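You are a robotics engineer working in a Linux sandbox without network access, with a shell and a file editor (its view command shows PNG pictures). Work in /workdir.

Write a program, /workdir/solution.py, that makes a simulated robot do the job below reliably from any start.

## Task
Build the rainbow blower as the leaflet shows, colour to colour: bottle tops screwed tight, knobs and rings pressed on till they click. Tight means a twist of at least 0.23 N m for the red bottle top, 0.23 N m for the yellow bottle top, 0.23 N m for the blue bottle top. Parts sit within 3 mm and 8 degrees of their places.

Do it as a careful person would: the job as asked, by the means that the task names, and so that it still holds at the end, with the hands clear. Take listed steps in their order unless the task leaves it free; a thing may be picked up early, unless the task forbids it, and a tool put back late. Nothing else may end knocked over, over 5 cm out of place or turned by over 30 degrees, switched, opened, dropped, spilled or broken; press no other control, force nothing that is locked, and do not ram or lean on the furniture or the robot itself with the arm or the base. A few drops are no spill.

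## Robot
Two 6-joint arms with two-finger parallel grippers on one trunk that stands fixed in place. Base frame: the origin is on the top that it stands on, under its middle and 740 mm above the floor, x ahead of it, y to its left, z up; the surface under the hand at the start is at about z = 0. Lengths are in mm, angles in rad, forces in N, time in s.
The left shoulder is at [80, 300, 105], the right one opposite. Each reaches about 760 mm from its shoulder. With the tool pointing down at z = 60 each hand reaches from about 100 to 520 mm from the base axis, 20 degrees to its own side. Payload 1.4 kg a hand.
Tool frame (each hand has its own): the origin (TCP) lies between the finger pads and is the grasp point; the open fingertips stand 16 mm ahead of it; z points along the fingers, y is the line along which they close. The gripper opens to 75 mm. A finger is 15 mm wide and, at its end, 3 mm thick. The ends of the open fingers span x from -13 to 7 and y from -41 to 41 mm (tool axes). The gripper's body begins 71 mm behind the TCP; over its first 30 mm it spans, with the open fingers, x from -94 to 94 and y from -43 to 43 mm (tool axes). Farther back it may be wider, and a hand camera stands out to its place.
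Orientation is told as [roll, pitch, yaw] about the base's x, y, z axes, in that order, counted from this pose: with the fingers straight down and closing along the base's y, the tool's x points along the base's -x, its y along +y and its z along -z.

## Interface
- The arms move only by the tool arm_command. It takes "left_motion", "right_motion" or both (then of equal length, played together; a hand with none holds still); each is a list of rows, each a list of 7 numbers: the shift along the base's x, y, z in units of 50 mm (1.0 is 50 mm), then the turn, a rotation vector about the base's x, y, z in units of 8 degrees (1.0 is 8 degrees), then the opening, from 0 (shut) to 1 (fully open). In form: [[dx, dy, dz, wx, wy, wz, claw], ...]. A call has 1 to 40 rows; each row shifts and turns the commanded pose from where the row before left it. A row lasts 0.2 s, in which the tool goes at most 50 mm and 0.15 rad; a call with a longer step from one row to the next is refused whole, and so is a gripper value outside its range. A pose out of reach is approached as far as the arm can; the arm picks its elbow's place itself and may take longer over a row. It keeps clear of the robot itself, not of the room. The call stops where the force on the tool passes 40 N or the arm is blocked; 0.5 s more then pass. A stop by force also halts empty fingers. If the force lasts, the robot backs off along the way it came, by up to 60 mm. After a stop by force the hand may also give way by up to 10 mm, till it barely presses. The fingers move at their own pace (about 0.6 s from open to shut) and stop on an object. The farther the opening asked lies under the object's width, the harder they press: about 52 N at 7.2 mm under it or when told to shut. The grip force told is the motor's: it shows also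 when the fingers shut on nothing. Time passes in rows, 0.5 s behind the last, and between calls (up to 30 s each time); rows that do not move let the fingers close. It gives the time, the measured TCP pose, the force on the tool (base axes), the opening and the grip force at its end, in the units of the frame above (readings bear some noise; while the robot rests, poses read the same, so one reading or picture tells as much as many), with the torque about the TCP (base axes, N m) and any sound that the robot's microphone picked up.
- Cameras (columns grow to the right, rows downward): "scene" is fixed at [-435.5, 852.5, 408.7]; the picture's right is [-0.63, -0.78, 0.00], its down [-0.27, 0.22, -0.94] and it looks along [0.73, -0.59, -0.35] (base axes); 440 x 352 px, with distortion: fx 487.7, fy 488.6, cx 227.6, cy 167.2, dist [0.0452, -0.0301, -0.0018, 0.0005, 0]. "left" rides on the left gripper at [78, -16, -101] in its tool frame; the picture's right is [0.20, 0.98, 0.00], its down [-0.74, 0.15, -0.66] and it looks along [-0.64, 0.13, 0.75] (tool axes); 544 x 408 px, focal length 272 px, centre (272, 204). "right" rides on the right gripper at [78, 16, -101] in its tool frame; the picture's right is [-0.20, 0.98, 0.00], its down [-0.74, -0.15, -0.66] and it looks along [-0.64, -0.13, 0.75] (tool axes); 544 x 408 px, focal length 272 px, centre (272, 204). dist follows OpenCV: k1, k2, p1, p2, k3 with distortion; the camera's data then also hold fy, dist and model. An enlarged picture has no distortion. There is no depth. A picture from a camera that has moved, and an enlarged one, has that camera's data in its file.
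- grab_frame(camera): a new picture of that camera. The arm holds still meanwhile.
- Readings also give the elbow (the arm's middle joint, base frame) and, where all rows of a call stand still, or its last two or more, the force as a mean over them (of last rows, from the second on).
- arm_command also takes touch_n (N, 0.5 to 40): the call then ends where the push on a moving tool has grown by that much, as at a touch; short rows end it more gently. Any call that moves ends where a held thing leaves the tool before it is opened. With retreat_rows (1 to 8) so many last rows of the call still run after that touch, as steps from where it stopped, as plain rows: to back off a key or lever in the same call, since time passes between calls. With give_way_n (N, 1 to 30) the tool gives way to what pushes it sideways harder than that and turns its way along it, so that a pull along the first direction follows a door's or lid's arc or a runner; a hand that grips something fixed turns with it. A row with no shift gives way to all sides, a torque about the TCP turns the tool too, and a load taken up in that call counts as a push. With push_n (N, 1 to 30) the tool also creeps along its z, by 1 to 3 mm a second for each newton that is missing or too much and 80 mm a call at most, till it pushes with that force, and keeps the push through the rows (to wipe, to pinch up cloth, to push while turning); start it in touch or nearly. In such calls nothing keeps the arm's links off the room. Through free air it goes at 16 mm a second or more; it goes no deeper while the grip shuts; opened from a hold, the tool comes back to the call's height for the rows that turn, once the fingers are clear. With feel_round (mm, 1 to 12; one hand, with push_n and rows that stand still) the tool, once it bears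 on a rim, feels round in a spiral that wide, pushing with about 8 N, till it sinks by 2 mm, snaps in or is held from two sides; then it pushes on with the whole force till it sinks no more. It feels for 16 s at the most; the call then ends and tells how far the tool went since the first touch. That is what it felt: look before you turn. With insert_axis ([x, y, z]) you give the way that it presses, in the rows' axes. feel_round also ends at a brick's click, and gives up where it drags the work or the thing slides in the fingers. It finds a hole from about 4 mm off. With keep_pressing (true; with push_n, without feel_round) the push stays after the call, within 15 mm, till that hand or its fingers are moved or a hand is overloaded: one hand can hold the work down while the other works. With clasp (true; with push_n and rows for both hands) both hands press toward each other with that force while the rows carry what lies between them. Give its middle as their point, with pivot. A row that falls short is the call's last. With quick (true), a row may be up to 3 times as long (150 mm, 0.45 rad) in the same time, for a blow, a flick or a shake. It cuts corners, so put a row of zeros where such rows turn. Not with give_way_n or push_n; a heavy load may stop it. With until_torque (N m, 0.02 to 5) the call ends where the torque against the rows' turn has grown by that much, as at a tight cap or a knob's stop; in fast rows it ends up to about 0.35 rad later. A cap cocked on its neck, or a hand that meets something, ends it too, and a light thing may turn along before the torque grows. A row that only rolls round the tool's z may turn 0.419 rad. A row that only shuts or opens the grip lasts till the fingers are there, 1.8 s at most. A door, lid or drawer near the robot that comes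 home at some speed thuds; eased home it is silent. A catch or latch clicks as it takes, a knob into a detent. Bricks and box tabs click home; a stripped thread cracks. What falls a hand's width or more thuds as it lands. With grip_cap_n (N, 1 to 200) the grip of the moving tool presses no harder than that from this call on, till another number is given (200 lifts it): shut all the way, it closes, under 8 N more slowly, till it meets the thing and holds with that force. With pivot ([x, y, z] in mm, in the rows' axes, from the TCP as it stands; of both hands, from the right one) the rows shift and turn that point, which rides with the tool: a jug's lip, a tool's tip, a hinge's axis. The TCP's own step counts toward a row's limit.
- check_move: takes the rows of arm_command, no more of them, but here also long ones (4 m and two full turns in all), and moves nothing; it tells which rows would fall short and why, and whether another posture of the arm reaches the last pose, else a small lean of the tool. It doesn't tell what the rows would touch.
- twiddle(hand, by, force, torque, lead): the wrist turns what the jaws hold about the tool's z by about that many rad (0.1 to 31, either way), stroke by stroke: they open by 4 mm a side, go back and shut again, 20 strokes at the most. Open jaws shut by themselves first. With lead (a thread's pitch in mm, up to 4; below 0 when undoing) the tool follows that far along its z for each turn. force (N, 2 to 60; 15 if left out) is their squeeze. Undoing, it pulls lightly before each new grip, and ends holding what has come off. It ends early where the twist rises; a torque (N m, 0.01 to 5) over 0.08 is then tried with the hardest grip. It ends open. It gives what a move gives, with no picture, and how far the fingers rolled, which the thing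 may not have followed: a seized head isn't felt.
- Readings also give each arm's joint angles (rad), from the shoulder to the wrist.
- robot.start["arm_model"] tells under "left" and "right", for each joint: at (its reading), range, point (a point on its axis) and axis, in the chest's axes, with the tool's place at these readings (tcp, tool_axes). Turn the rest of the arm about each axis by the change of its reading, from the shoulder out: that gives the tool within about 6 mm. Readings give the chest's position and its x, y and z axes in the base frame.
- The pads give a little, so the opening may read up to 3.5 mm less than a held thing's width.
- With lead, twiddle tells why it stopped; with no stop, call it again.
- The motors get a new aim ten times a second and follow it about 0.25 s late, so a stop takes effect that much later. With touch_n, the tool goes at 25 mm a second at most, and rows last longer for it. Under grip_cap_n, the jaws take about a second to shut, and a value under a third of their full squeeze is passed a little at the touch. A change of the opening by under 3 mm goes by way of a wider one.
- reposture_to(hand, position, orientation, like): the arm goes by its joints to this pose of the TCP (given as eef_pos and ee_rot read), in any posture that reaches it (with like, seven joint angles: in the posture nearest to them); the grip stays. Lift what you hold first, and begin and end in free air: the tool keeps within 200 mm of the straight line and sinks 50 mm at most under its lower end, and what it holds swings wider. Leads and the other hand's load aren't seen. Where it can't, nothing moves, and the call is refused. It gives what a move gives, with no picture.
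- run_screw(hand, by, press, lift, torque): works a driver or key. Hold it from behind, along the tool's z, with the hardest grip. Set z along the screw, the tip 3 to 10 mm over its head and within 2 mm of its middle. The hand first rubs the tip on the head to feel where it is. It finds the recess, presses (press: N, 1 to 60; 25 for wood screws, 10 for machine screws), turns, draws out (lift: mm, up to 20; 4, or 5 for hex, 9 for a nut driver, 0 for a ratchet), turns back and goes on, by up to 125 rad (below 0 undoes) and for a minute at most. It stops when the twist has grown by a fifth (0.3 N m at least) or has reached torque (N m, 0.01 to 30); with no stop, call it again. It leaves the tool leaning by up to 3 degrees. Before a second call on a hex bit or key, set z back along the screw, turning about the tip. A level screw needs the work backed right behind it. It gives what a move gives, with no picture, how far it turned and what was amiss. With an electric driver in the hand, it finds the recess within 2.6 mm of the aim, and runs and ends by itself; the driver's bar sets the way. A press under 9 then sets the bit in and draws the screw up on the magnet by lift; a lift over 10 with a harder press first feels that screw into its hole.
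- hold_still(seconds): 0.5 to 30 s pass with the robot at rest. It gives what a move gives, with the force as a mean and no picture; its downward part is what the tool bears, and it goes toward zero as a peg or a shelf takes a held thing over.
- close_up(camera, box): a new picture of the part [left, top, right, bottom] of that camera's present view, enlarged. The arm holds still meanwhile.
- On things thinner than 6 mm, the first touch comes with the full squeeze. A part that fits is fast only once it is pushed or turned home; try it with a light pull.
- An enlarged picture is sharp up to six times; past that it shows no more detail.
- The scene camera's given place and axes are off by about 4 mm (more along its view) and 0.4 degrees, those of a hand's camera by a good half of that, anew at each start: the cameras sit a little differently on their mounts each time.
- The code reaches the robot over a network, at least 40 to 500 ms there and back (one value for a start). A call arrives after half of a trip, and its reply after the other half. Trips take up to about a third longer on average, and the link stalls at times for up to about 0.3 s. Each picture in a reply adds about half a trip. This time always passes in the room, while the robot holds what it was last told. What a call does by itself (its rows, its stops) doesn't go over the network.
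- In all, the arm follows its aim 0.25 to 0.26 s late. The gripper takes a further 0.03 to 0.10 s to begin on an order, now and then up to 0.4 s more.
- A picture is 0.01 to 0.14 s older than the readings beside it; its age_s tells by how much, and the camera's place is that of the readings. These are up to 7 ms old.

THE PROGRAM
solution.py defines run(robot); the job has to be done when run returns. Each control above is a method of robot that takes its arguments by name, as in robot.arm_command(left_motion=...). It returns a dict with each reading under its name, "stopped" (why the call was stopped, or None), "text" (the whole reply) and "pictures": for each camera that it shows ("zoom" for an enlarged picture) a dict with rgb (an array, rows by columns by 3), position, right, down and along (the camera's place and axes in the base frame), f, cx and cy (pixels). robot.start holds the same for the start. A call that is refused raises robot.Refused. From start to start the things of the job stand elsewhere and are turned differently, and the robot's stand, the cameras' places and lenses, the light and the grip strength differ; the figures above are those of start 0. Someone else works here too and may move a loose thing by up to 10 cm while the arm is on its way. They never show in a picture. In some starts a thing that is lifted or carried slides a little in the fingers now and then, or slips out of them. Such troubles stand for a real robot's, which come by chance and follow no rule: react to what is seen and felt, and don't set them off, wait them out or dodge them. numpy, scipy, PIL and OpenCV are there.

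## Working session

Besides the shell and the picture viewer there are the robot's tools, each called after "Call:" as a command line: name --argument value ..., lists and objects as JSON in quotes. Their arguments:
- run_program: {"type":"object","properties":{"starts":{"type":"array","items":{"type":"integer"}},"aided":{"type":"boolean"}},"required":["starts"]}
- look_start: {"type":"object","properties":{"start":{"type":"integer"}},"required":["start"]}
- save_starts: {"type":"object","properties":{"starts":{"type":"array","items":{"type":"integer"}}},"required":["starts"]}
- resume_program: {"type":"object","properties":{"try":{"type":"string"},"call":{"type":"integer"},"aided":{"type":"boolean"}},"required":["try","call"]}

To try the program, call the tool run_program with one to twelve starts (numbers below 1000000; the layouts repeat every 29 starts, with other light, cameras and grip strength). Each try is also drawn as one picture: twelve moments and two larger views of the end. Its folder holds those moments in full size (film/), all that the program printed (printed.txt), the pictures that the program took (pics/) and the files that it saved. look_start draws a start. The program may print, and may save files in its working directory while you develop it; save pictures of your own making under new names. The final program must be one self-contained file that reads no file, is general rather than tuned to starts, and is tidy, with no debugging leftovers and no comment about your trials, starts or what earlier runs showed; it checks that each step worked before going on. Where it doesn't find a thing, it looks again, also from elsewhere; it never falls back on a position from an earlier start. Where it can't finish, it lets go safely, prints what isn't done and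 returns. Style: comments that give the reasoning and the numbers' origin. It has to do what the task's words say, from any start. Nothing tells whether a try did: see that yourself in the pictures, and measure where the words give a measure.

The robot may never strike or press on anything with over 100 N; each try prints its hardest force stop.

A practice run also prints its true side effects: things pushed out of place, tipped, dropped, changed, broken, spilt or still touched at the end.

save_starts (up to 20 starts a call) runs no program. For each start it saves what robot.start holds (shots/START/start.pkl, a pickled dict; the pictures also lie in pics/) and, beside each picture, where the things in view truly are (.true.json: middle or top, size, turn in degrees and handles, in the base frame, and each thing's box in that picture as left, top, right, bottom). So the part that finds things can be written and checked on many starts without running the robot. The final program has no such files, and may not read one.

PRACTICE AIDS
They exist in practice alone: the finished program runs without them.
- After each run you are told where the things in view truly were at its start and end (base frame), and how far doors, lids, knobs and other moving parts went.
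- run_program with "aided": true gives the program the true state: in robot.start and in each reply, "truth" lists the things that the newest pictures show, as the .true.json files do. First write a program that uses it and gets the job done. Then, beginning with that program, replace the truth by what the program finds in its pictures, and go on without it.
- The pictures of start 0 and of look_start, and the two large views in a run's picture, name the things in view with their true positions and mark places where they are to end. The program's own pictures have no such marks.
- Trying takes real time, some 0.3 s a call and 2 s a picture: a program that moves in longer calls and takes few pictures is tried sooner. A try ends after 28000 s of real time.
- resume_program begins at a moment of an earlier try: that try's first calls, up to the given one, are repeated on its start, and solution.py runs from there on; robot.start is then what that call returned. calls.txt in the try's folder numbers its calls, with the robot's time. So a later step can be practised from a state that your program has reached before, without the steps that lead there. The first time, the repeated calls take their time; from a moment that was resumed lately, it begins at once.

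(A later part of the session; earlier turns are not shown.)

View /workdir/view/a.png

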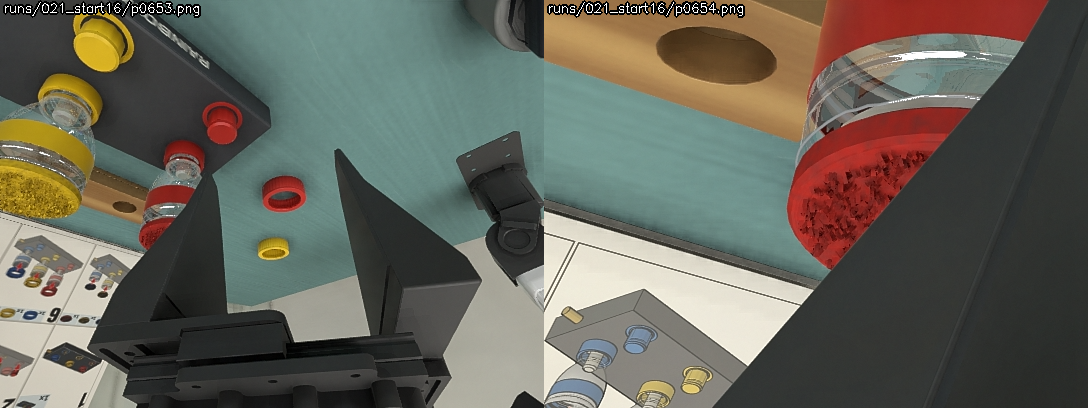

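```bash
cd /workdir && wc -l src/*.py && cat src/00_head.py src/10_kin.py src/20_arm.py
```

```text
   109 src/00_head.py
    54 src/10_kin.py
   192 src/20_arm.py
   134 src/30_things.py
   437 src/40_vision.py
   394 src/50_world.py
   196 src/60_plan.py
   600 src/70_build.py
  2116 total
"""Builds the rainbow blower: knobs, check valves, bottle tops, terry pads, clamp rings.

The joint readings put a hand several millimetres and degrees beside its true place, while the
parts fit within about one millimetre. So the program
  1. looks over the table with both hand cameras, fits a shape model to every part it sees, and
     works out each arm's reading errors from how these sightings agree (World);
  2. fetches the parts in the leaflet's order along paths checked against that map (Planner);
  3. measures the held part and its seat in one and the same picture, where the arm's errors
     cancel, joins them by feel, and looks again to confirm the result (Builder).

Lengths are in mm and angles in rad. A pose is a 4 x 4 matrix. The "hand frame" is the tool frame
turned over: origin at the TCP, z up the fingers, y along their closing line, x away from the
camera. A hand that points straight down and looks ahead therefore has the base's axes.
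"""
from collections import Counter, namedtuple

import cv2
import numpy as np
from scipy.sparse.csgraph import dijkstra
from scipy.spatial.transform import Rotation

X, Y, Z = 0, 1, 2
DEG = np.pi / 180
TURNS = np.arange(0, 360, 7.5) * DEG       # once round, in the steps that the searches take
CIRCLE = np.c_[np.cos(TURNS), np.sin(TURNS), 0 * TURNS]


class Trouble(Exception):
    """A step didn't work; the text says what was seen or felt."""


# ---------------------------------------------------------------------------------------------
# Poses
# ---------------------------------------------------------------------------------------------

def norm(v):
    return np.linalg.norm(v, axis=-1)


def unit(v):
    v = np.asarray(v, float)
    return v / np.maximum(norm(v), 1e-12)[..., None]


def shift(x=0., y=0., z=0.):
    """The pose (or stack of poses) that only shifts."""
    x, y, z = np.broadcast_arrays(x, y, z)
    pose = np.tile(np.eye(4), x.shape + (1, 1))
    pose[..., X, 3], pose[..., Y, 3], pose[..., Z, 3] = x, y, z
    return pose


def about(axis, angle):
    """The pose (or stack of poses) that only turns about X, Y or Z."""
    angle = np.asarray(angle, float)
    i, j = (axis + 1) % 3, (axis + 2) % 3
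    pose = np.tile(np.eye(4), angle.shape + (1, 1))
    pose[..., i, i] = pose[..., j, j] = np.cos(angle)
    pose[..., j, i] = np.sin(angle)
    pose[..., i, j] = -np.sin(angle)
    return pose


def make_pose(axes, place):
    pose = np.eye(4)
    pose[:3, :3], pose[:3, 3] = Rotation.from_matrix(axes).as_matrix(), place
    return pose


def inverse(pose):
    return np.linalg.inv(pose)


def apply(pose, points):
    return points @ np.swapaxes(pose[..., :3, :3], -1, -2) + (
        pose[:3, 3] if pose.ndim == 2 else pose[..., None, :3, 3])


def gap(start, end):
    """Shift and rotation vector, in the outer axes, that take one pose to another."""
    turn = Rotation.from_matrix(end[..., :3, :3] @ np.swapaxes(start[..., :3, :3], -1, -2))
    return np.concatenate([end[..., :3, 3] - start[..., :3, 3], turn.as_rotvec()], -1)


def nudge(pose, step):
    """The opposite of gap: the pose after such a shift and turn."""
    turned = Rotation.from_rotvec(step[3:]).as_matrix() @ pose[:3, :3]
    return make_pose(turned, pose[:3, 3] + step[:3])


def with_axis(pose, axis):
    """The pose after the least turn that lays its z along the axis."""
    normal = np.cross(pose[:3, Z], axis)
    angle = np.arctan2(norm(normal), pose[:3, Z] @ axis)
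    return nudge(pose, np.r_[0, 0, 0, unit(normal) * angle])


def tilt(pose):
    return np.arccos(np.clip(pose[Z, Z], -1, 1))


def heading(pose):
    return np.arctan2(pose[..., Y, X], pose[..., X, X])


def wrap(angle):
    return (angle + np.pi) % (2 * np.pi) - np.pi


# ---------------------------------------------------------------------------------------------
# The arm's geometry (link lengths and joint ranges as in robot.start["arm_model"])
# ---------------------------------------------------------------------------------------------

FOOT = {'left': np.array([60., 300., 0.]), 'right': np.array([60., -300., 0.])}
SHOULDER_OUT, SHOULDER_UP, UPPER_ARM, FOREARM, WRIST_DROP = 20., 105., 264., 252.2, 74.
FOREARM_KINK = 0.2402                     # between the elbow's reading and the forearm's line
WRIST = np.array([44., 0., 166.3])        # where the last two axes meet, in the hand frame
JOINT_LOW = np.array([-2.5, -1.536, 0.035, -1.536, -1.536, -2.059])
JOINT_HIGH = np.array([2.5, 2.059, 3.054, 1.536, 1.536, 2.059])
TOOL_TO_HAND = np.diag([-1., 1., -1., 1.])
FULL_OPENING = 75.


def links(side, q):
    """Poses of upper arm, forearm, both wrist links and hand for joint angles q[..., 6]."""
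    upper = (shift(*FOOT[side]) @ about(Z, q[..., 0]) @ shift(SHOULDER_OUT, 0, SHOULDER_UP)
             @ about(Y, q[..., 1]))
    fore = upper @ shift(z=UPPER_ARM) @ about(Y, q[..., 2] - FOREARM_KINK)
    pitch = fore @ shift(z=FOREARM) @ about(Y, q[..., 3] + FOREARM_KINK - np.pi)
    yaw = pitch @ shift(z=-WRIST_DROP) @ about(X, q[..., 4])
    return upper, fore, pitch, yaw, yaw @ about(Z, q[..., 5]) @ shift(*-WRIST)


def hand_pose(side, q):
    return links(side, q)[-1]


def joints_for(side, pose):
    """Joint angles (elbow up) for hand poses; not a number where the wrist is out of reach."""
    wrist = pose[..., :3, :3] @ WRIST + pose[..., :3, 3] - FOOT[side]
    swing = np.arctan2(wrist[..., Y], wrist[..., X])
    rest = about(Z, -swing) @ pose
    pitch = np.arctan2(rest[..., X, Z], rest[..., Z, Z])
    yaw = -np.arcsin(np.clip(rest[..., Y, Z], -1, 1))
    roll = np.arctan2(rest[..., Y, X], rest[..., Y, Y])
    out = norm(wrist[..., :2]) + WRIST_DROP * np.sin(pitch) - SHOULDER_OUT
    up = wrist[..., Z] + WRIST_DROP * np.cos(pitch) - SHOULDER_UP
    cosine = (out ** 2 + up ** 2 - UPPER_ARM ** 2 - FOREARM ** 2) / (2 * UPPER_ARM * FOREARM)
    bend = np.arccos(np.where(abs(cosine) < 1, cosine, np.nan))
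    shoulder = np.arctan2(out, up) - np.arctan2(FOREARM * np.sin(bend),
                                                UPPER_ARM + FOREARM * np.cos(bend))
    elbow = bend + FOREARM_KINK
    return np.stack([swing, shoulder, elbow, pitch + np.pi - shoulder - elbow, yaw, roll], -1)


def joint_room(q):
    """How far the tightest joint is from its limit; negative for a pose out of reach.

    A nearly straight elbow counts as a limit too, as small shifts need large turns there."""
    room = np.minimum(q - JOINT_LOW, JOINT_HIGH - q).min(-1)
    return np.nan_to_num(np.minimum(room, q[..., 2] - FOREARM_KINK - 0.3), nan=-1.)


# ---------------------------------------------------------------------------------------------
# Moving an arm
# ---------------------------------------------------------------------------------------------

# What is unknown about an arm, and its likely size: six joint offsets (most in the wrist), the sag
# of shoulder and elbow, the shift and tilt of the arm's frame, the shift and turn of the camera.
ERROR_SIZE = np.r_[np.array([0.5, 0.8, 0.8, 4, 2, 2, 0.5, 0.3]) * DEG, 1.5, 1.5, 2.5, 0.3 * DEG, 1 * DEG,
                   0.6, 0.6, 0.6, [0.25 * DEG] * 3]
HOME = np.array([0., 0.45, 1.3, 1.39, 0., 0.])    # joints near which the TCP's place reads true
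# Friction keeps a joint about this far behind its command, on the side that it came from.
FRICTION_LAG = np.array([2.5, 6., 5., 3., 3., 3.]) / 1000
ROW_SHIFT, ROW_TURN, MOST_ROWS = 50., 8 * DEG, 40       # units and limit of arm_command


def camera_pose(picture):
    return make_pose(np.array([picture[k] for k in ('right', 'down', 'along')]).T,
                     picture['position'])


class Arm:
    """One arm. Poses are true ones; joint angles are as the motors read them."""

    def __init__(self, robot, side):
        self.robot, self.side = robot, side
        model = robot.start['arm_model'][side]
        hand = make_pose(np.array(model['tool_axes']).T, model['tcp']) @ TOOL_TO_HAND
        camera = camera_pose(robot.start['pictures'][side])
        self.mount = self.told_mount = inverse(shift(z=SHOULDER_UP) @ hand) @ camera
        self.set_error(np.zeros(len(ERROR_SIZE)))
        self.held = None                   # the Thing in the fingers ...
        self.grasp = None                  # ... and its pose in the hand frame
        self.claw = 1.                     # the opening asked for, as arm_command takes it
        self.heard = ''                    # the sounds during its moves
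        self.take_readings(robot.start)
        self.forget_command()

    def take_readings(self, reply):
        self.reply = reply
        axes = Rotation.from_euler('xyz', reply[self.side + '_ee_rot']).as_matrix()
        self.read = joints_for(self.side, make_pose(axes, reply[self.side + '_eef_pos']))
        self.opening = reply[self.side + '_opening']
        self.force, self.torque = (np.array(reply[f'{self.side}_{name}']) for name in ('force', 'torque'))

    def forget_command(self):
        """After a stop, or a call that steers by itself, the robot goes on from where it is."""
        self.command = self.read.copy()
        self.ways = np.zeros(6)            # the sense in which each joint was last driven

    @staticmethod
    def true_joints(read, error):
        fore = np.sin(read[..., 1] + read[..., 2] - FOREARM_KINK)
        sag = np.stack([error[..., 6] * (np.sin(read[..., 1]) + fore - 1.4),
                        error[..., 7] * (fore - 1)], -1)
        return read + error[..., :6] + sag @ np.eye(6)[1:3]

    def true_frame(self, error):
        """The pose that takes the arm's own frame to the base frame."""
        read = hand_pose(self.side, HOME)[:3, 3] + error[..., 8:11]
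        true = hand_pose(self.side, self.true_joints(HOME, error))[..., :3, 3]
        return shift(*read.T) @ about(X, error[..., 11]) @ about(Y, error[..., 12]) @ shift(*-true.T)

    def true_mount(self, error):
        return (shift(*error[..., 13:16].T) @ about(X, error[..., 16]) @ about(Y, error[..., 17])
                @ about(Z, error[..., 18]) @ self.mount)

    def set_error(self, error):
        self.error, self.frame = error, self.true_frame(error)

    def links_at(self, read):
        return [self.frame @ link for link in links(self.side, self.true_joints(read, self.error))]

    def pose_at(self, read):
        return self.links_at(read)[-1]

    def joints_at(self, pose):
        """What the joints read when the hand truly has that pose."""
        true = joints_for(self.side, inverse(self.frame) @ pose)
        near = true - self.error[:6]
        return near + true - self.true_joints(near, self.error)

    @property
    def pose(self):
        return self.pose_at(self.read)

    def held_over(self, seat):
        """The place of the held part's foot in a seat's frame."""
        return (inverse(seat) @ self.pose @ self.grasp)[:3, 3]

    def camera(self, read, error):
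        return (self.true_frame(error) @ hand_pose(self.side, self.true_joints(read, error))
                @ self.true_mount(error))

    def play(self, commands, rest=0, **options):
        """Sends joint commands as rows, split where too long for one, then rest rows that stand still."""
        ends = [self.command, *commands]
        commands = [self.command] + [row for a, b in zip(ends, ends[1:]) for row in self.rows_between(a, b)]
        commands = np.array(commands + commands[-1:] * max(rest, 2 - len(commands)))
        for first in range(0, len(commands) - 1, MOST_ROWS):
            part = commands[first:first + MOST_ROWS + 1]
            poses = hand_pose(self.side, part)
            steps = gap(poses[:-1], poses[1:]) / np.repeat([ROW_SHIFT, ROW_TURN], 3)
            rows = [step + [self.claw] for step in steps.tolist()]
            try:
                self.take_readings(self.robot.arm_command(**{self.side + '_motion': rows}, **options))
            except self.robot.Refused as refusal:
                raise Trouble(f'a move was refused: {refusal}') from refusal
            self.heard += str(self.reply.get('heard') or '')
            stop = self.reply['stopped'] or ''
            if stop or 'feel_round' in options:
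                self.forget_command()
                if 'torque grew' in stop or ('feel_round' in options and 'left the tool' not in stop):
                    break
                raise Trouble(f'the {self.side} arm {stop}')
            self.command = part[-1].copy()
            for command in part:
                driven = abs(self.command - command) > FRICTION_LAG
                self.ways[driven] = np.sign(self.command - command)[driven]
        return self.reply

    def rows_between(self, start, end):
        """Joint commands along a straight line in joint space, a safe tenth under a row's limits."""
        fine = hand_pose(self.side, np.linspace(start, end, 9))
        steps = gap(fine[:-1], fine[1:])
        count = 8 * max(norm(steps[:, :3]).max() / 45, norm(steps[:, 3:]).max() / 0.135)
        return list(np.linspace(start, end, int(count) + 2)[1:])

    def travel(self, corners):
        """A free move through corners in joint space; it ends a few millimetres off."""
        self.play(np.repeat(corners, 2, axis=0))       # a row's pause keeps each corner from being cut
        if abs(self.command - self.read).max() > 0.06:  # far beyond friction: a row has fallen short
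            self.forget_command()

    def follow(self, path, rest=1, **options):
        """Takes the joints through those readings; one that turns back gets its lag on top."""
        if not np.isfinite(path).all():
            raise Trouble(f'the {self.side} arm would have to go beyond its reach')
        commands, ways, mark = [], self.ways.copy(), self.read.copy()
        for joints in path:
            driven = abs(joints - mark) > FRICTION_LAG / 2
            ways[driven], mark[driven] = np.sign(joints - mark)[driven], joints[driven]
            commands.append(self.command + joints - self.read + (ways - self.ways) * FRICTION_LAG)
        return self.play(np.clip(commands, JOINT_LOW, JOINT_HIGH), rest, **options)

    def glide(self, pose, speed=60., rest=1, **options):
        """A straight move of the hand."""
        start, step = self.pose, gap(self.pose, pose)
        count = int(max(norm(step[:3]) / (0.2 * speed), norm(step[3:]) / 0.1)) + 1
        path = self.joints_at(np.array([nudge(start, step * k / count) for k in range(1, count + 1)]))
        return self.follow(path, rest, **options)

    def trim(self, point, aim, within):
        """Brings a point of the hand straight above or below the aim.

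        Only the wrist is used: the large joints stick and slip by about 2 mm of the hand's way,
        the wrist's by a third of that, and the half degree of tilt doesn't matter."""
        trials = np.vstack([np.zeros(6), np.eye(6)[3:5] / 100])
        for _ in range(3):
            here, *there = apply(self.pose_at(self.read + trials), point[None])[:, 0, :2]
            note('trim', aim[:2] - here)
            if norm(aim[:2] - here) < within:
                break
            self.follow([self.read + np.linalg.solve((there - here).T, aim[:2] - here) @ trials[1:]])

    def settle(self, pose, point, within, height_within=1.5):
        """Comes down to a pose, where the joints lag alike each time, and trims it for a point."""
        aim, high = apply(pose, point), 0.
        for last in (False, False, False, True):
            self.glide(shift(z=high) @ pose)
            miss = aim - apply(self.pose, point)
            note('settle', miss)
            if last or (abs(miss[Z]) < height_within and norm(miss[:2]) < 4):
                break
            high = max(0., high + 0.6 * miss[Z])        # it tends to overshoot alike the next time
            if miss[Z] > 0:
                self.glide(shift(z=7 + high) @ pose)
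        self.trim(point, aim, within)
        miss = aim - apply(self.pose, point)
        if norm(miss[:2]) > 3 + within or abs(miss[Z]) > 7:
            raise Trouble(f'the {self.side} hand is held up short of its aim')

    def press(self, depth):
        """Lowers the command alone; against something firm each mm adds about 0.9 N."""
        aim = self.joints_at(shift(z=-depth) @ self.pose_at(self.command))
        if not np.isfinite(aim).all():
            raise Trouble(f'the {self.side} arm would have to go beyond its reach')
        self.play(np.linspace(self.command, aim, int(abs(depth) / 5) + 2)[1:], rest=3)

    def set_fingers(self, width, **options):
        self.claw = float(np.clip(width / FULL_OPENING, 0, 1))
        return self.play([], rest=2, **options)
```

```bash
cd /workdir && cat src/30_things.py src/40_vision.py
```

```text
# ---------------------------------------------------------------------------------------------
# The kit (sizes measured in enlarged pictures of the parts)
# ---------------------------------------------------------------------------------------------

RED, YELLOW, BLUE, WHITE = range(4)
COLOUR_NAMES = ('red', 'yellow', 'blue', 'white')
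OWN, DULL, UNSURE, NOTHING = -1, -2, -3, -4     # the thing's colour; none of these; either; air

# A shape is a stack of tubes: inner radius, outer radius, foot, top, colour. Its origin is the
# middle of its foot as it stands in the leaflet. Of a bottle top only the band is drawn, the rest
# is clear; the band's inside is washed out by the plastic, and a valve's upright side mirrors the
# mat, so their colours are unsure.
SHAPES = {
    'knob': [(0, 11.35, 0.5, 15.8, OWN), (0, 11.9, 15.8, 18.2, OWN), (0, 11.2, 18.2, 19.2, OWN)],
    'valve': [(0, 13.3, 0, 2.1, UNSURE), (7.5, 13.3, 2.1, 2.3, OWN), (0, 7, 2.3, 25.7, UNSURE),
              (0, 7, 25.7, 25.9, OWN), (0, 5.6, 25.9, 27.7, OWN)],
    'bottle': [(26.3, 26.4, 54.3, 70.9, OWN), (26.1, 26.3, 54.3, 70.9, UNSURE)],
    'pad': [(0, 23, 0, 7.4, DULL), (0, 26.1, 7.4, 10.2, OWN), (0, 25.5, 10.2, 12, OWN)],
    'ring': [(26.8, 29.4, 0.5, 2, OWN), (26.8, 30.05, 2, 19.1, OWN), (22.7, 30, 19.1, 20.1, OWN)],
    'socket': [(14.05, 18.25, 0, 12.7, OWN), (14.7, 18.3, 12.7, 13.5, OWN)],
    'spindle': [(13.3, 17.05, 0, 0.2, OWN), (0, 4, 0, 12, UNSURE)],
}
COLLAR = CIRCLE * 13 + [0, 0, 13]          # the thin coloured ring on a bottle top's neck
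END_FOR_END = shift(z=sum(SHAPES['bottle'][0][2:4])) @ about(Y, np.pi)      # its band stays in place
# The whole body as a stack of drums (radius, foot, top): what it rests on, what to keep clear of.
BODIES = {'knob': [(12, 0, 20)], 'valve': [(13.5, 0, 2.3), (7, 2.3, 28)],
          'bottle': [(14.5, 0, 24), (21, 24, 42), (26.5, 42, 84)],
          'pad': [(23, 0, 7.4), (26, 7.4, 13)], 'ring': [(30.25, 0, 21)]}
BULK = {kind: np.max(drums, axis=0)[::2] for kind, drums in BODIES.items()}     # radius and height
KINDS = tuple(BODIES)                      # in the leaflet's order
COLOURS = (RED, YELLOW, BLUE)
# The air box's origin is on the table under the yellow socket; x runs from red to blue.
BOX_TOP, SOCKET_PITCH, SPINDLE_ROW = 32., 95., -59.
BOX_MIDDLE, BOX_HALF = (0., -22., 16.), (135., 60., 16.)


def on_box(fitting, colour):
    """Where that colour's 'socket' or 'spindle' stands on the box."""
    return shift((colour - YELLOW) * SOCKET_PITCH, SPINDLE_ROW * (fitting == 'spindle'), BOX_TOP)


def tubes_of(kind, colour, place=(0, 0, 0)):
    x, y, z = place
    return [(x, y, inner, outer, foot + z, top + z, colour if shade == OWN else shade)
            for inner, outer, foot, top, shade in SHAPES[kind]]


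class Thing:
    def __init__(self, kind, colour, pose):
        self.kind, self.colour, self.pose = kind, colour, pose
        self.seat = None                   # once on the box: its pose there
        self.fast = False                  # pressed or screwed home
        if kind == 'box':
            tubes = [(x, BOX_MIDDLE[Y], 0, BOX_HALF[Y], 0, BOX_TOP - 0.3, DULL) for x in (-75, 0, 75)]
            for fitting in ('socket', 'spindle'):
                for hue in COLOURS:
                    tubes += tubes_of(fitting, hue, on_box(fitting, hue)[:3, 3])
        else:
            tubes = tubes_of(kind, colour)
        self.tubes = np.array(tubes, float)
        self.radius = (norm(self.tubes[:, :2]) + self.tubes[:, 3]).max()
        painted = self.tubes[self.tubes[:, 6] >= 0]
        self.paint_height = painted[painted[:, 3].argmax(), 4:6].mean()

    def __str__(self):
        words = {'knob': 'knob', 'valve': 'check valve', 'bottle': 'bottle top',
                 'pad': 'terry pad', 'ring': 'clamp ring', 'box': 'air box'}
        shade = '' if self.colour in (None, WHITE) else COLOUR_NAMES[self.colour] + ' '
        return shade + words.get(self.kind, self.kind)

    def at(self, pose):
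        return Thing(self.kind, self.colour, pose)

    def grown(self, margin):
        """Its painted tubes alone, thickened by that much all round."""
        thing = self.at(self.pose)
        thing.tubes = self.tubes[self.tubes[:, 6] != DULL] + margin * np.array([0, 0, -1, 1, -1, 1, 0])
        thing.tubes[:, 2] = np.maximum(thing.tubes[:, 2], 0)
        return thing

    @property
    def place(self):
        return self.pose[:3, 3]

    @property
    def paint_middle(self):
        return self.place + self.pose[:3, Z] * self.paint_height

    @property
    def middle(self):
        return self.place + self.pose[:3, Z] * BULK[self.kind][1] / 2

    @property
    def lowest(self):
        angle = tilt(self.pose)
        return self.place[Z] + min(z * np.cos(angle) - radius * np.sin(angle)
                                   for radius, *ends in BODIES[self.kind] for z in ends)

    def lying(self, angle, towards, place):
        """Its pose when tipped by that angle towards a heading, resting on a place under its middle."""
        tipped = self.at(about(Z, towards) @ about(Y, angle))
        return shift(*place - np.r_[tipped.middle[:2], tipped.lowest]) @ tipped.pose

    def meet(self, eye, rays):
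        """For each ray from the eye: how far it runs to the thing (or inf), and the colour there."""
        eye, rays = (eye - self.place) @ self.pose[:3, :3], rays @ self.pose[:3, :3]
        x, y, inner, outer, foot, top, _ = self.tubes.T[:, :, None]
        rise = np.where(abs(rays[:, Z]) < 1e-9, 1e-9, rays[:, Z])
        enter, leave = np.sort([(foot - eye[Z]) / rise, (top - eye[Z]) / rise], axis=0)
        dx, dy, flat = eye[X] - x, eye[Y] - y, rays[:, X] ** 2 + rays[:, Y] ** 2 + 1e-12
        closest = -(dx * rays[:, X] + dy * rays[:, Y]) / flat
        miss = dx ** 2 + dy ** 2 - closest ** 2 * flat
        wall, bore = (np.sqrt(np.maximum(r ** 2 - miss, 0) / flat) for r in (outer, inner))
        run = np.maximum(enter, closest - wall)
        run = np.where(abs(run - closest) < bore, closest + bore, run)
        run = np.where((wall > 0) & (run <= np.minimum(leave, closest + wall)) & (run > 0), run, np.inf)
        return run.min(0), self.tubes[run.argmin(0), 6].astype(int)


def is_upright(part):
    return tilt(part.pose) < 10 * DEG


def cast(things, eye, rays):
    """For each ray: depth, colour and index of the first thing that it meets."""
    depth, colour = np.full(len(rays), np.inf), np.full(len(rays), NOTHING)
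    owner = np.full(len(rays), -1)
    for index, thing in enumerate(things):
        run, shade = thing.meet(eye, rays)
        first = run < depth
        depth[first], colour[first], owner[first] = run[first], shade[first], index
    return depth, colour, owner


# ---------------------------------------------------------------------------------------------
# Seeing
# ---------------------------------------------------------------------------------------------

MAT_TINT = np.array([-0.22, 0.])      # log(red / green), log(blue / green) of the mat in white light
# A finger in the hand frame, slice by slice: z, its far edge in x, its thickness. The near edge is
# at x = -7.
FINGER = [(-16., 5., 2.5), (12., 31., 7.), (54., 92., 23.5), (72., 94., 23.5)]


def tints(rgb):
    logs = np.log(rgb + 6)            # the 6 keeps the grain of dark pixels from passing for colour
    return logs[..., 0] - logs[..., 1], logs[..., 2] - logs[..., 1]


def is_mat(a, b, _brightness=None):
    return (a < -0.13) & (a > -0.35) & (abs(b) < 0.12)


def mat_balance(rgb):
    """Gains that undo the light's and the camera's cast, and the mat's brightness in red."""
    a, b = tints(rgb[::4, ::4].astype(np.float32))
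    mat = (a < -0.09) & (abs(b) < 0.25)
    if mat.mean() < 0.03:
        return np.ones(3, np.float32), float(np.median(rgb[..., 0]))
    cast_a, cast_b = np.clip(np.array([np.median(a[mat]), np.median(b[mat])]) - MAT_TINT, -0.15, 0.15)
    gains = np.exp(-np.float32([cast_a, 0, cast_b]))
    return gains, float(np.median(rgb[::4, ::4, 0][mat]) * gains[0])


class View:
    """A picture of a hand camera, and where that camera truly was."""

    def __init__(self, arm, picture, whole=None):
        self.arm = arm
        self.read = joints_for(arm.side, camera_pose(picture) @ inverse(arm.told_mount))
        # An enlarged picture may show no mat, and takes its balance from the whole one.
        self.gains, self.mat = (whole.gains, whole.mat) if whole else mat_balance(picture['rgb'])
        self.rgb = picture['rgb'].astype(np.float32) * self.gains
        self.size = np.array(self.rgb.shape[1::-1])
        self.focal, self.centre = picture['f'], np.array([picture['cx'], picture['cy']]) - 0.5
        self.sightings = []
        self.opening = arm.opening
        self.locate()

    def locate(self):
        """Places the view by what is now known of the arm's errors."""
        self.pose = self.arm.camera(self.read, self.arm.error)
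        self.axes, self.eye = self.pose[:3, :3], self.pose[:3, 3]
        self.hand_pose = self.arm.pose_at(self.read)
        self.hand, self.blobs = self.hand_mask(self.opening), {}

    def project(self, points):
        local = (points - self.eye) @ self.axes
        return local[..., :2] / np.maximum(local[..., 2:], 1) * self.focal + self.centre

    def depth(self, points):
        return (points - self.eye) @ self.axes[:, Z]

    def rays(self, pixels):
        flat = (pixels - self.centre) / self.focal
        return np.concatenate([flat, np.ones(flat.shape[:-1] + (1,))], -1) @ self.axes.T

    def on_level(self, pixels, height):
        rays = self.rays(pixels)
        return self.eye + rays * ((height - self.eye[Z]) / np.minimum(rays[..., 2:], -0.02))

    def hand_mask(self, opening):
        """The pixels that the gripper may hide, with 1.2 mm to spare."""
        rail = max(40, opening / 2 + 23)
        solids = [np.array([(x, y, z) for x in (-6, 94) for y in (-rail, rail) for z in (68, 86)])]
        for way in (-1, 1):
            slices = [[(x, way * (opening / 2 + y), z) for x in (-7, far) for y in (0, thick)]
                      for z, far, thick in FINGER]
            solids += [np.array(low + high) for low, high in zip(slices[:-1], slices[1:])]
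        mask = np.zeros(self.rgb.shape[:2], np.uint8)
        for solid in solids:
            grown = (solid[:, None] + 1.2 * np.vstack([np.eye(3), -np.eye(3)])).reshape(-1, 3)
            outline = np.clip(self.project(apply(self.hand_pose, grown)), -2e4, 2e4)
            cv2.fillConvexPoly(mask, cv2.convexHull(np.int32(np.round(outline))), 1)
        return mask > 0

    def shows(self, pixels, border=0):
        """Whether pixels are inside the picture and not behind the gripper."""
        inside = ((pixels >= border) & (pixels <= self.size - 1 - border)).all(-1)
        column, row = np.moveaxis(np.int32(np.clip(np.round(pixels), 0, self.size - 1)), -1, 0)
        return inside & ~self.hand[row, column]

    def clearness(self, points):
        """From 0 to 1: how well it would show a part at each of these points."""
        shown = self.shows(self.project(points), 20) & (self.depth(points) > 50)
        return shown * np.exp(-(norm(points - self.eye) / 450) ** 4)

    def blur(self, point):
        """By how much the view may misplace a part there, for the errors left after calibration."""
        return 5 + (norm(point - self.eye) / 75) ** 2

    def sample(self, pixels):
        pixels = pixels.astype(np.float32)
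        return cv2.remap(self.rgb, pixels[..., 0], pixels[..., 1], cv2.INTER_LINEAR,
                         borderMode=cv2.BORDER_REPLICATE)

    def strength(self, rgb, colour):
        """Above 0 where pixels have that colour. The limits lie between the tints of the paints
        (red 1.2, -0.1; yellow 0.2, -1.4; blue -0.55, 0.6), the wood (0.4, -0.6) and the mat."""
        a, b = tints(rgb)
        if colour == RED:
            return a + np.minimum(b, 0) - 0.35
        if colour == YELLOW:
            return -b - 1.6 * np.maximum(a, 0) - 0.3
        if colour == BLUE:
            return b - 0.25
        neutral = 3 * np.minimum(np.minimum(a + 0.11, 0.2 - a), 0.25 - abs(b))
        return np.minimum(neutral, np.log((rgb[..., 0] + 1) / (1.05 * self.mat)))

    def on_mat(self, place, radius):
        """Whether there is mat around a place; there is none round the leaflet's drawings."""
        pixels = self.project(place * [1, 1, 0] + np.vstack([CIRCLE * (radius + 8), CIRCLE * (radius + 25)]))
        return is_mat(*tints(self.sample(pixels[None])[0, self.shows(pixels)])).sum() > 9

    def patches(self, colour):
        """The picture's connected patches of a colour, numbered from 1."""
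        if colour not in self.blobs:
            mask = np.uint8((self.strength(self.rgb, colour) > 0) & ~self.hand)
            # Closing bridges glints on a bottle top and the holes in a valve's flange.
            mask = cv2.morphologyEx(mask, cv2.MORPH_CLOSE, np.ones((3, 3), np.uint8))
            self.blobs[colour] = cv2.connectedComponents(mask)[1].astype(np.int16)
        return self.blobs[colour]

    def near(self, thing, things):
        """Those of the things that may hide this one or adjoin it in the picture."""
        def cone(item):
            to = item.place + item.pose[:3, Z] * item.tubes[:, 5].max() / 2 - self.eye
            return unit(to), np.hypot(item.radius, item.tubes[:, 5].max() / 2) / norm(to)
        way, width = cone(thing)
        return [other for other in things if other is not thing
                and norm(cone(other)[0] - way) < 1.2 * (cone(other)[1] + width)]


class Match:
    """Compares the pixels that a thing should colour in a view with those that have its colour."""

    def __init__(self, view, thing, others=()):
        self.score = self.shown = 0.
        self.numbers = self.due = self.seen = []
        corners = [(x * r, y * r, z) for r, *ends in thing.tubes[:, 3:6]
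                   for x in (-1, 1) for y in (-1, 1) for z in ends]
        corners = apply(thing.pose, np.array(corners))
        if view.depth(corners).min() < 20:
            return
        spots = view.project(corners)
        low, high = spots.min(0), spots.max(0)
        low, high, step = low - 0.15 * (high - low), high + 0.15 * (high - low), (high - low).max() / 44
        step = max(1, int(step))
        pixels = np.mgrid[int(low[0]):int(high[0]) + 1:step,
                          int(low[1]):int(high[1]) + 1:step].reshape(2, -1).T
        _, colour, owner = cast([thing, *others], view.eye, view.rays(pixels))
        due = (colour == thing.colour) & (owner == 0)
        whole = (thing.meet(view.eye, view.rays(pixels))[1] == thing.colour) if others else due
        judged = view.shows(pixels) & (colour != UNSURE) & ((colour != thing.colour) | due)
        pixels, due = pixels[judged], due[judged]
        if due.sum() < 8:
            return
        numbers = view.patches(thing.colour)[pixels[:, 1], pixels[:, 0]]
        self.numbers = np.unique(numbers[due & (numbers > 0)])
        seen = np.isin(numbers, self.numbers)
< truncated lines 301-322 >
...ture and the paint's colour."""
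    if thing.colour == WHITE:              # its sides stand out too, by brightness if not by tint
        thing = thing.at(thing.pose)
        thing.tubes[:, 6] = WHITE
    eye = (view.eye - thing.place) @ thing.pose[:3, :3]
    points, ways, colours = [], [], []
    for x, y, inner, outer, foot, top, colour in thing.tubes[thing.tubes[:, 6] >= 0]:
        before = len(points)
        per_mm = view.focal / norm(eye - [x, y, foot]) / 3            # one point in three pixels
        for radius in {inner, outer} - {0}:
            turn = np.linspace(0, 2 * np.pi, int(np.clip(2 * np.pi * radius * per_mm, 24, 100)), False)
            for z in (foot, top) if top - foot > 0.3 else (top,):
                points += list(np.c_[x + radius * np.cos(turn), y + radius * np.sin(turn), z + 0 * turn])
                ways += list(np.c_[-np.sin(turn), np.cos(turn), 0 * turn])
        away = np.hypot(eye[X] - x, eye[Y] - y)
        if away > outer and top - foot > 3:                           # the two sides of the wall
            for way in (-1, 1):
                turn = np.arctan2(eye[Y] - y, eye[X] - x) + way * np.arccos(outer / away)
                for z in np.linspace(foot, top, int(np.clip((top - foot) * per_mm / 2, 2, 16)) + 2)[1:-1]:
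                    points.append((x + outer * np.cos(turn), y + outer * np.sin(turn), z))
                    ways.append((0, 0, 1))
        colours += [int(colour)] * (len(points) - before)
    points, ways, colours = np.array(points), np.array(ways), np.array(colours)
    placed = apply(thing.pose, points)
    pixels, depth = view.project(placed), view.depth(placed)
    normals = unit(view.project(apply(thing.pose, points + 0.05 * ways)) - pixels)[:, ::-1] * [1, -1]

    def beside(distance):
        return cast([thing, *others], view.eye, view.rays(pixels + distance * normals))

    (_, left, left_owner), (_, right, right_owner) = beside(0.6), beside(-0.6)
    flipped = (left == colours) & (left_owner == 0)
    keep = flipped != ((right == colours) & (right_owner == 0))
    normals[flipped] *= -1
    (out_depth, outside, _), (_, inside, owner) = beside(2.5), beside(-1.5)
    keep &= (inside == colours) & (owner == 0) & (outside != colours) & (outside != UNSURE)
    keep &= (out_depth > depth - 3) & (depth > 20) & view.shows(pixels, 4)
    return points[keep], normals[keep], colours[keep]


def find_edges(view, pixels, normals, colours, reach):
    """How far along each normal the paint really ends, within reach pixels, and whether it does."""
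    steps = np.arange(-reach - 1.5, reach + 1.6, 0.5)
    profile = view.sample(pixels[:, None] + steps[:, None] * normals[:, None])
    paint = np.zeros(profile.shape[:2], np.float32)
    for colour in set(colours):
        paint[colours == colour] = np.clip(view.strength(profile[colours == colour], colour), -0.3, 0.3)
    # White is bright in every channel. The running maximum from outside fills the flange's holes.
    white = np.clip(np.log((profile[colours == WHITE].min(-1) + 6) / (view.mat + 6)), -0.6, 0.7)
    paint[colours == WHITE] = np.maximum.accumulate(white[:, ::-1], axis=1)[:, ::-1]
    drop, steps = paint[:, :-6] - paint[:, 6:], steps[3:-3]
    best = (drop * (1 - 0.5 * abs(steps) / reach)).argmax(1)
    found, offsets = drop[np.arange(len(best)), best] > 0.15, steps[best]
    # The edge lies where a blurred pixel is half paint and half background.
    steps = np.arange(-2.5, 2.51, 0.25)
    for _ in range(3):
        profile = view.sample(pixels[:, None] + (offsets[:, None] + steps)[..., None] * normals[:, None])
        dull = np.where(colours == WHITE, 0.5, 0.85)[:, None, None]     # hue counts more than shade
        profile = profile - dull * profile.mean(-1, keepdims=True)
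        outside = profile[:, -3:].mean(1, keepdims=True)
        contrast = profile[:, :3].mean(1, keepdims=True) - outside
        share = ((profile - outside) * contrast).sum(-1) / ((contrast ** 2).sum(-1) + 1e-6)
        offsets = offsets + np.clip((np.clip(share, 0, 1)[:, 2:-2].mean(1) - 0.5) * 4.25, -1.2, 1.2)
    return offsets, found


class Fit:
    """Moves a thing till its outline lies on the edges in the views.

    doubt: how far the first guess may be off, in shift and turn along the base's axes.
    reaches: how far to look for the edges in each round, in pixels of a whole picture.
    A seventh unknown is the width by which blur and glare seem to swell the paint."""

    def __init__(self, views, thing, others, doubt, reaches=(5, 3, 2)):
        guess, swell = thing.pose, 0.
        prior = np.diag(1 / np.r_[doubt, 0.3] ** 2)
        self.support, self.count, self.certainty = 0., 0, np.zeros((6, 6))
        for reach in reaches:
            edges, expected = [], 0
            for view in views:
                points, normals, colours = outline(view, thing, view.near(thing, others))
                expected += len(points)
                if len(points):
                    zoom = np.sqrt(view.focal / 272)
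                    pixels = view.project(apply(thing.pose, points))
                    offsets, found = find_edges(view, pixels, normals, colours, round(reach * zoom ** 2))
                    edges.append((view, zoom, points[found], normals[found],
                                  (pixels + offsets[:, None] * normals)[found]))
            if sum(len(edge[2]) for edge in edges) < 8:
                self.support, self.count = 0., 0
                return
            for width in np.maximum(reach / np.array([2, 3.5, 5, 6.5]), 0.45):
                matrix, vector, self.count = np.zeros((7, 7)), np.zeros(7), 0
                for view, zoom, points, normals, targets in edges:
                    placed = apply(thing.pose, points)
                    local = (placed - view.eye) @ view.axes
                    miss = ((targets - view.project(placed)) * normals).sum(1) / zoom - swell
                    slope = np.c_[normals, -(normals * local[:, :2]).sum(1) / local[:, Z]] @ view.axes.T
                    slope *= view.focal / local[:, 2:] / zoom
                    slope = np.c_[slope, np.cross(placed - thing.place, slope), np.ones(len(miss))]
                    weight = 1 / (1 + (miss / width) ** 2) ** 2 / (1.5 * width) ** 2
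                    matrix += slope.T @ (slope * weight[:, None])
                    vector += slope.T @ (weight * miss)
                    self.count += int((abs(miss) < 0.8).sum())
                # Nothing shows how a round thing is turned about its own axis; that stays as it is.
                spin = np.r_[0, 0, 0, thing.pose[:3, Z], 0] * (0 if thing.kind == 'box' else 1e3)
                step = np.linalg.solve(matrix + prior + np.outer(spin, spin), vector + prior @ np.r_[gap(thing.pose, guess), -swell])
                thing.pose, swell = nudge(thing.pose, step[:6]), swell + step[6]
            self.support = self.count / expected
        # What the edges alone say about the pose, as the inverse of a covariance.
        self.certainty = matrix[:6, :6] - np.outer(matrix[6, :6], matrix[6, :6]) / (matrix[6, 6] + prior[6, 6])


def spot_upright(view, slack, known=()):
    """All upright parts and box fittings that the view shows besides known ones, each with its Fit.

    slack: by how much the view's height over the table may be wrong."""
    found = []
    for colour in (*COLOURS, WHITE):
        patches = view.patches(colour)
        areas = np.bincount(patches.ravel())
        explained = {0, *(number for shade, number in known if shade == colour)}
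        for number in np.argsort(-areas):
            if number in explained or areas[number] < 24:
                continue
            pixels = np.argwhere(patches == number)[:, ::-1]
            tried = []
            for kind in ['valve'] if colour == WHITE else set(SHAPES) - {'valve'}:
                level = BOX_TOP if kind in ('socket', 'spindle') else 0.
                thing = Thing(kind, colour, np.eye(4))
                place = view.on_level(pixels.mean(0), level + thing.paint_height)
                if norm(place - view.eye) > 620:
                    continue
                across = np.ptp(view.on_level(pixels, level + thing.paint_height)
                                @ unit(np.cross(place - view.eye, [0, 0, 1]) + 1e-6))
                if 0.6 < across / (2 * thing.radius) < 1.45 and (level or view.on_mat(place, thing.radius)):
                    thing.pose = shift(place[X], place[Y], level)
                    tried.append((slide_onto(view, thing, patch=pixels).score, level, thing))
            fitted = []
            for score, level, thing in sorted(tried, key=lambda entry: -entry[0])[:2]:
                if score > 0.3:
                    fit = Fit([view], thing, [], [30, 30, slack / 2, slack / 600, slack / 600, 1])
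                    match = Match(view, thing)
                    if (match.score > 0.58 and match.shown > 0.6 and fit.support > 0.5
                            and abs(thing.place[Z] - level) < slack + 8):
                        fitted.append((match.score + fit.support - abs(thing.place[Z] - level) / slack / 5,
                                       thing, fit, match))
            if fitted:
                _, thing, fit, match = max(fitted, key=lambda entry: entry[0])
                explained |= set(match.numbers)
                found.append((thing, fit))
    return found


def collar_share(view, bottle):
    """How much of a bottle top's collar shows in its colour, clear of the band."""
    near = 1.3 * np.mgrid[-2:3, -2:3].reshape(2, -1).T * view.focal / view.depth(bottle.place)
    pixels = (view.project(apply(bottle.pose, COLLAR))[:, None] + near).reshape(-1, 2)
    band = bottle.grown(1.5).meet(view.eye, view.rays(pixels))[0]
    painted = view.strength(view.sample(pixels[None])[0], bottle.colour) > 0
    return (painted & view.shows(pixels) & np.isinf(band)).reshape(len(COLLAR), -1).any(1).mean()


def likelihood(view, part, level):
    """What speaks for or against a pose, besides the fit of its outline."""
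    worth = 0.05 * is_upright(part) - abs(part.lowest - level) / 60      # few things float or sink
    if part.kind == 'bottle':
        # The band looks the same from both ends. A bottle top that lies freely has its neck down,
        # 79 degrees from upright; any pose past that needs the collar as a witness.
        collar = min(collar_share(view, part) / 0.25, 1)
        worth += 0.2 * collar - 0.7 * (1 - collar) * (tilt(part.pose) > 84 * DEG)
    return worth


def spot_anyhow(view, part, patch, others, levels):
    """The pose of a part that lies any way round on one of these levels, and how well it suits a
    patch in a close-up: about 2 at best."""
    tried = []
    for level in levels:
        for angle in np.array([0, 30, 60, 90, 105, 140, 180]) * DEG:
            for towards in TURNS[::4] if 0 < angle < np.pi else [0]:
                guess = part.at(part.lying(angle, towards, np.array([0, 0, level])))
                middle = guess.paint_middle
                guess.pose = shift(*view.on_level(patch.mean(0), middle[Z]) - middle) @ guess.pose
                tried.append((slide_onto(view, guess, others, patch).score, level, guess))
    tried.sort(key=lambda entry: -entry[0])
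    rated = []
    for _, level, guess in tried[:10] + [entry for entry in tried[10:] if tilt(entry[2].pose) == 0]:
        fit = Fit([view], guess, others, [20, 20, 10, 0.2, 0.2, 0.2], (8, 5, 3, 2, 1))
        worth = fit.support * (fit.count > 25) + Match(view, guess, others).score
        for seen in [guess] + [part.at(guess.pose @ END_FOR_END)] * (part.kind == 'bottle'):
            # One view tells distance poorly, so a small gap to the level is closed along the ray.
            ray, sunk = seen.middle - view.eye, (level - seen.lowest) * (abs(level - seen.lowest) < 12)
            rated.append((worth + likelihood(view, seen, level), shift(*ray * sunk / ray[Z]) @ seen.pose))
    rated.sort(key=lambda entry: -entry[0])
    note('anyhow', str(part), [(round(float(w), 2), round(tilt(p) / DEG), round(p[Z, 3])) for w, p in rated[:5]], rated[0][1][:3, 2:].T)
    return rated[0]


def best_cover(view, thing, poses):
    """The first of these poses that puts most of the thing's painted rims on their colour."""
    cover = np.zeros(len(poses))
    for x, y, inner, outer, foot, top, colour in thing.tubes[thing.tubes[:, 6] >= 0]:
        rim = CIRCLE[::3] * max(outer - 1.5, (inner + outer) / 2) + [x, y, 0]
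        rim[::2, Z], rim[1::2, Z] = foot + 0.1 * (top - foot), top - 0.1 * (top - foot)
        pixels = view.project(apply(poses, rim))
        column, row = np.moveaxis(np.int32(np.clip(pixels, 0, view.size - 1)), -1, 0)
        painted = view.patches(int(colour))[row, column] > 0
        cover += (view.shows(pixels) * np.where(painted, 1, -0.3)).sum(-1)
    return poses[cover.argmax()]


def guesses_near(view, part, others):
    """Poses to try for a part that may show up to 24 mm beside its mapped place, the best first."""
    nearby = shift(*np.array(sorted(np.mgrid[-24:25:2, -24:25:2].reshape(2, -1).T, key=norm)).T)
    guesses = [part.at(part.pose), part.at(best_cover(view, part, nearby @ part.pose)), part]
    slide_onto(view, guesses[0], others)
    return [guess.pose for guess in sorted(guesses, key=lambda guess: -Match(view, guess, others).score)]


def find_mount(arm, views):
    """Corrects the camera's place on the gripper by where it sees the open fingertips.

    The fingers stay put from view to view, so they are dark where every view is dark."""
    view = views[0]
    across, along = np.meshgrid(np.arange(-22, 22, 0.25), np.arange(22, -26, -0.25))
    matrix, vector = np.zeros((3, 3)), np.zeros(3)
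    for way in (-1, 1):
        tip = np.array([-4.7, way * (FULL_OPENING / 2 + 1), -15.7])      # its rounded corner
        end, root = view.project(apply(view.hand_pose, np.array([tip, tip + [0, 2 * way, 20]])))
        up = unit(end - root)
        pixels = end + across[..., None] * [-up[1], up[0]] + along[..., None] * up
        levels = np.array([v.sample(pixels)[..., 1] / v.mat for v in views])
        level = levels.max(0)
        limit = (np.median(level[:20]) + np.percentile(level[-30:], 10)) / 2
        numbers = cv2.connectedComponents(np.uint8(level < limit))[1]
        finger = numbers == np.bincount(numbers[-1], numbers[-1] > 0).argmax()
        row = np.argmax(finger.sum(1) >= 10)                  # 2.5 pixels: the tip's own width
        if not 4 < row < len(finger) - 20 or finger[row + 16].sum() > 70:
            return
        ray = view.rays(pixels[row, int(np.flatnonzero(finger[row + 8]).mean())])
        ray = unit(ray @ view.hand_pose[:3, :3])
        square = np.eye(3) - np.outer(ray, ray)
        matrix += square
        vector += square @ tip
    place = np.linalg.solve(matrix, vector)
    if norm(place - arm.mount[:3, 3]) < 12:    # five times the mount's usual error
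        arm.mount = make_pose(arm.mount[:3, :3], place)
```

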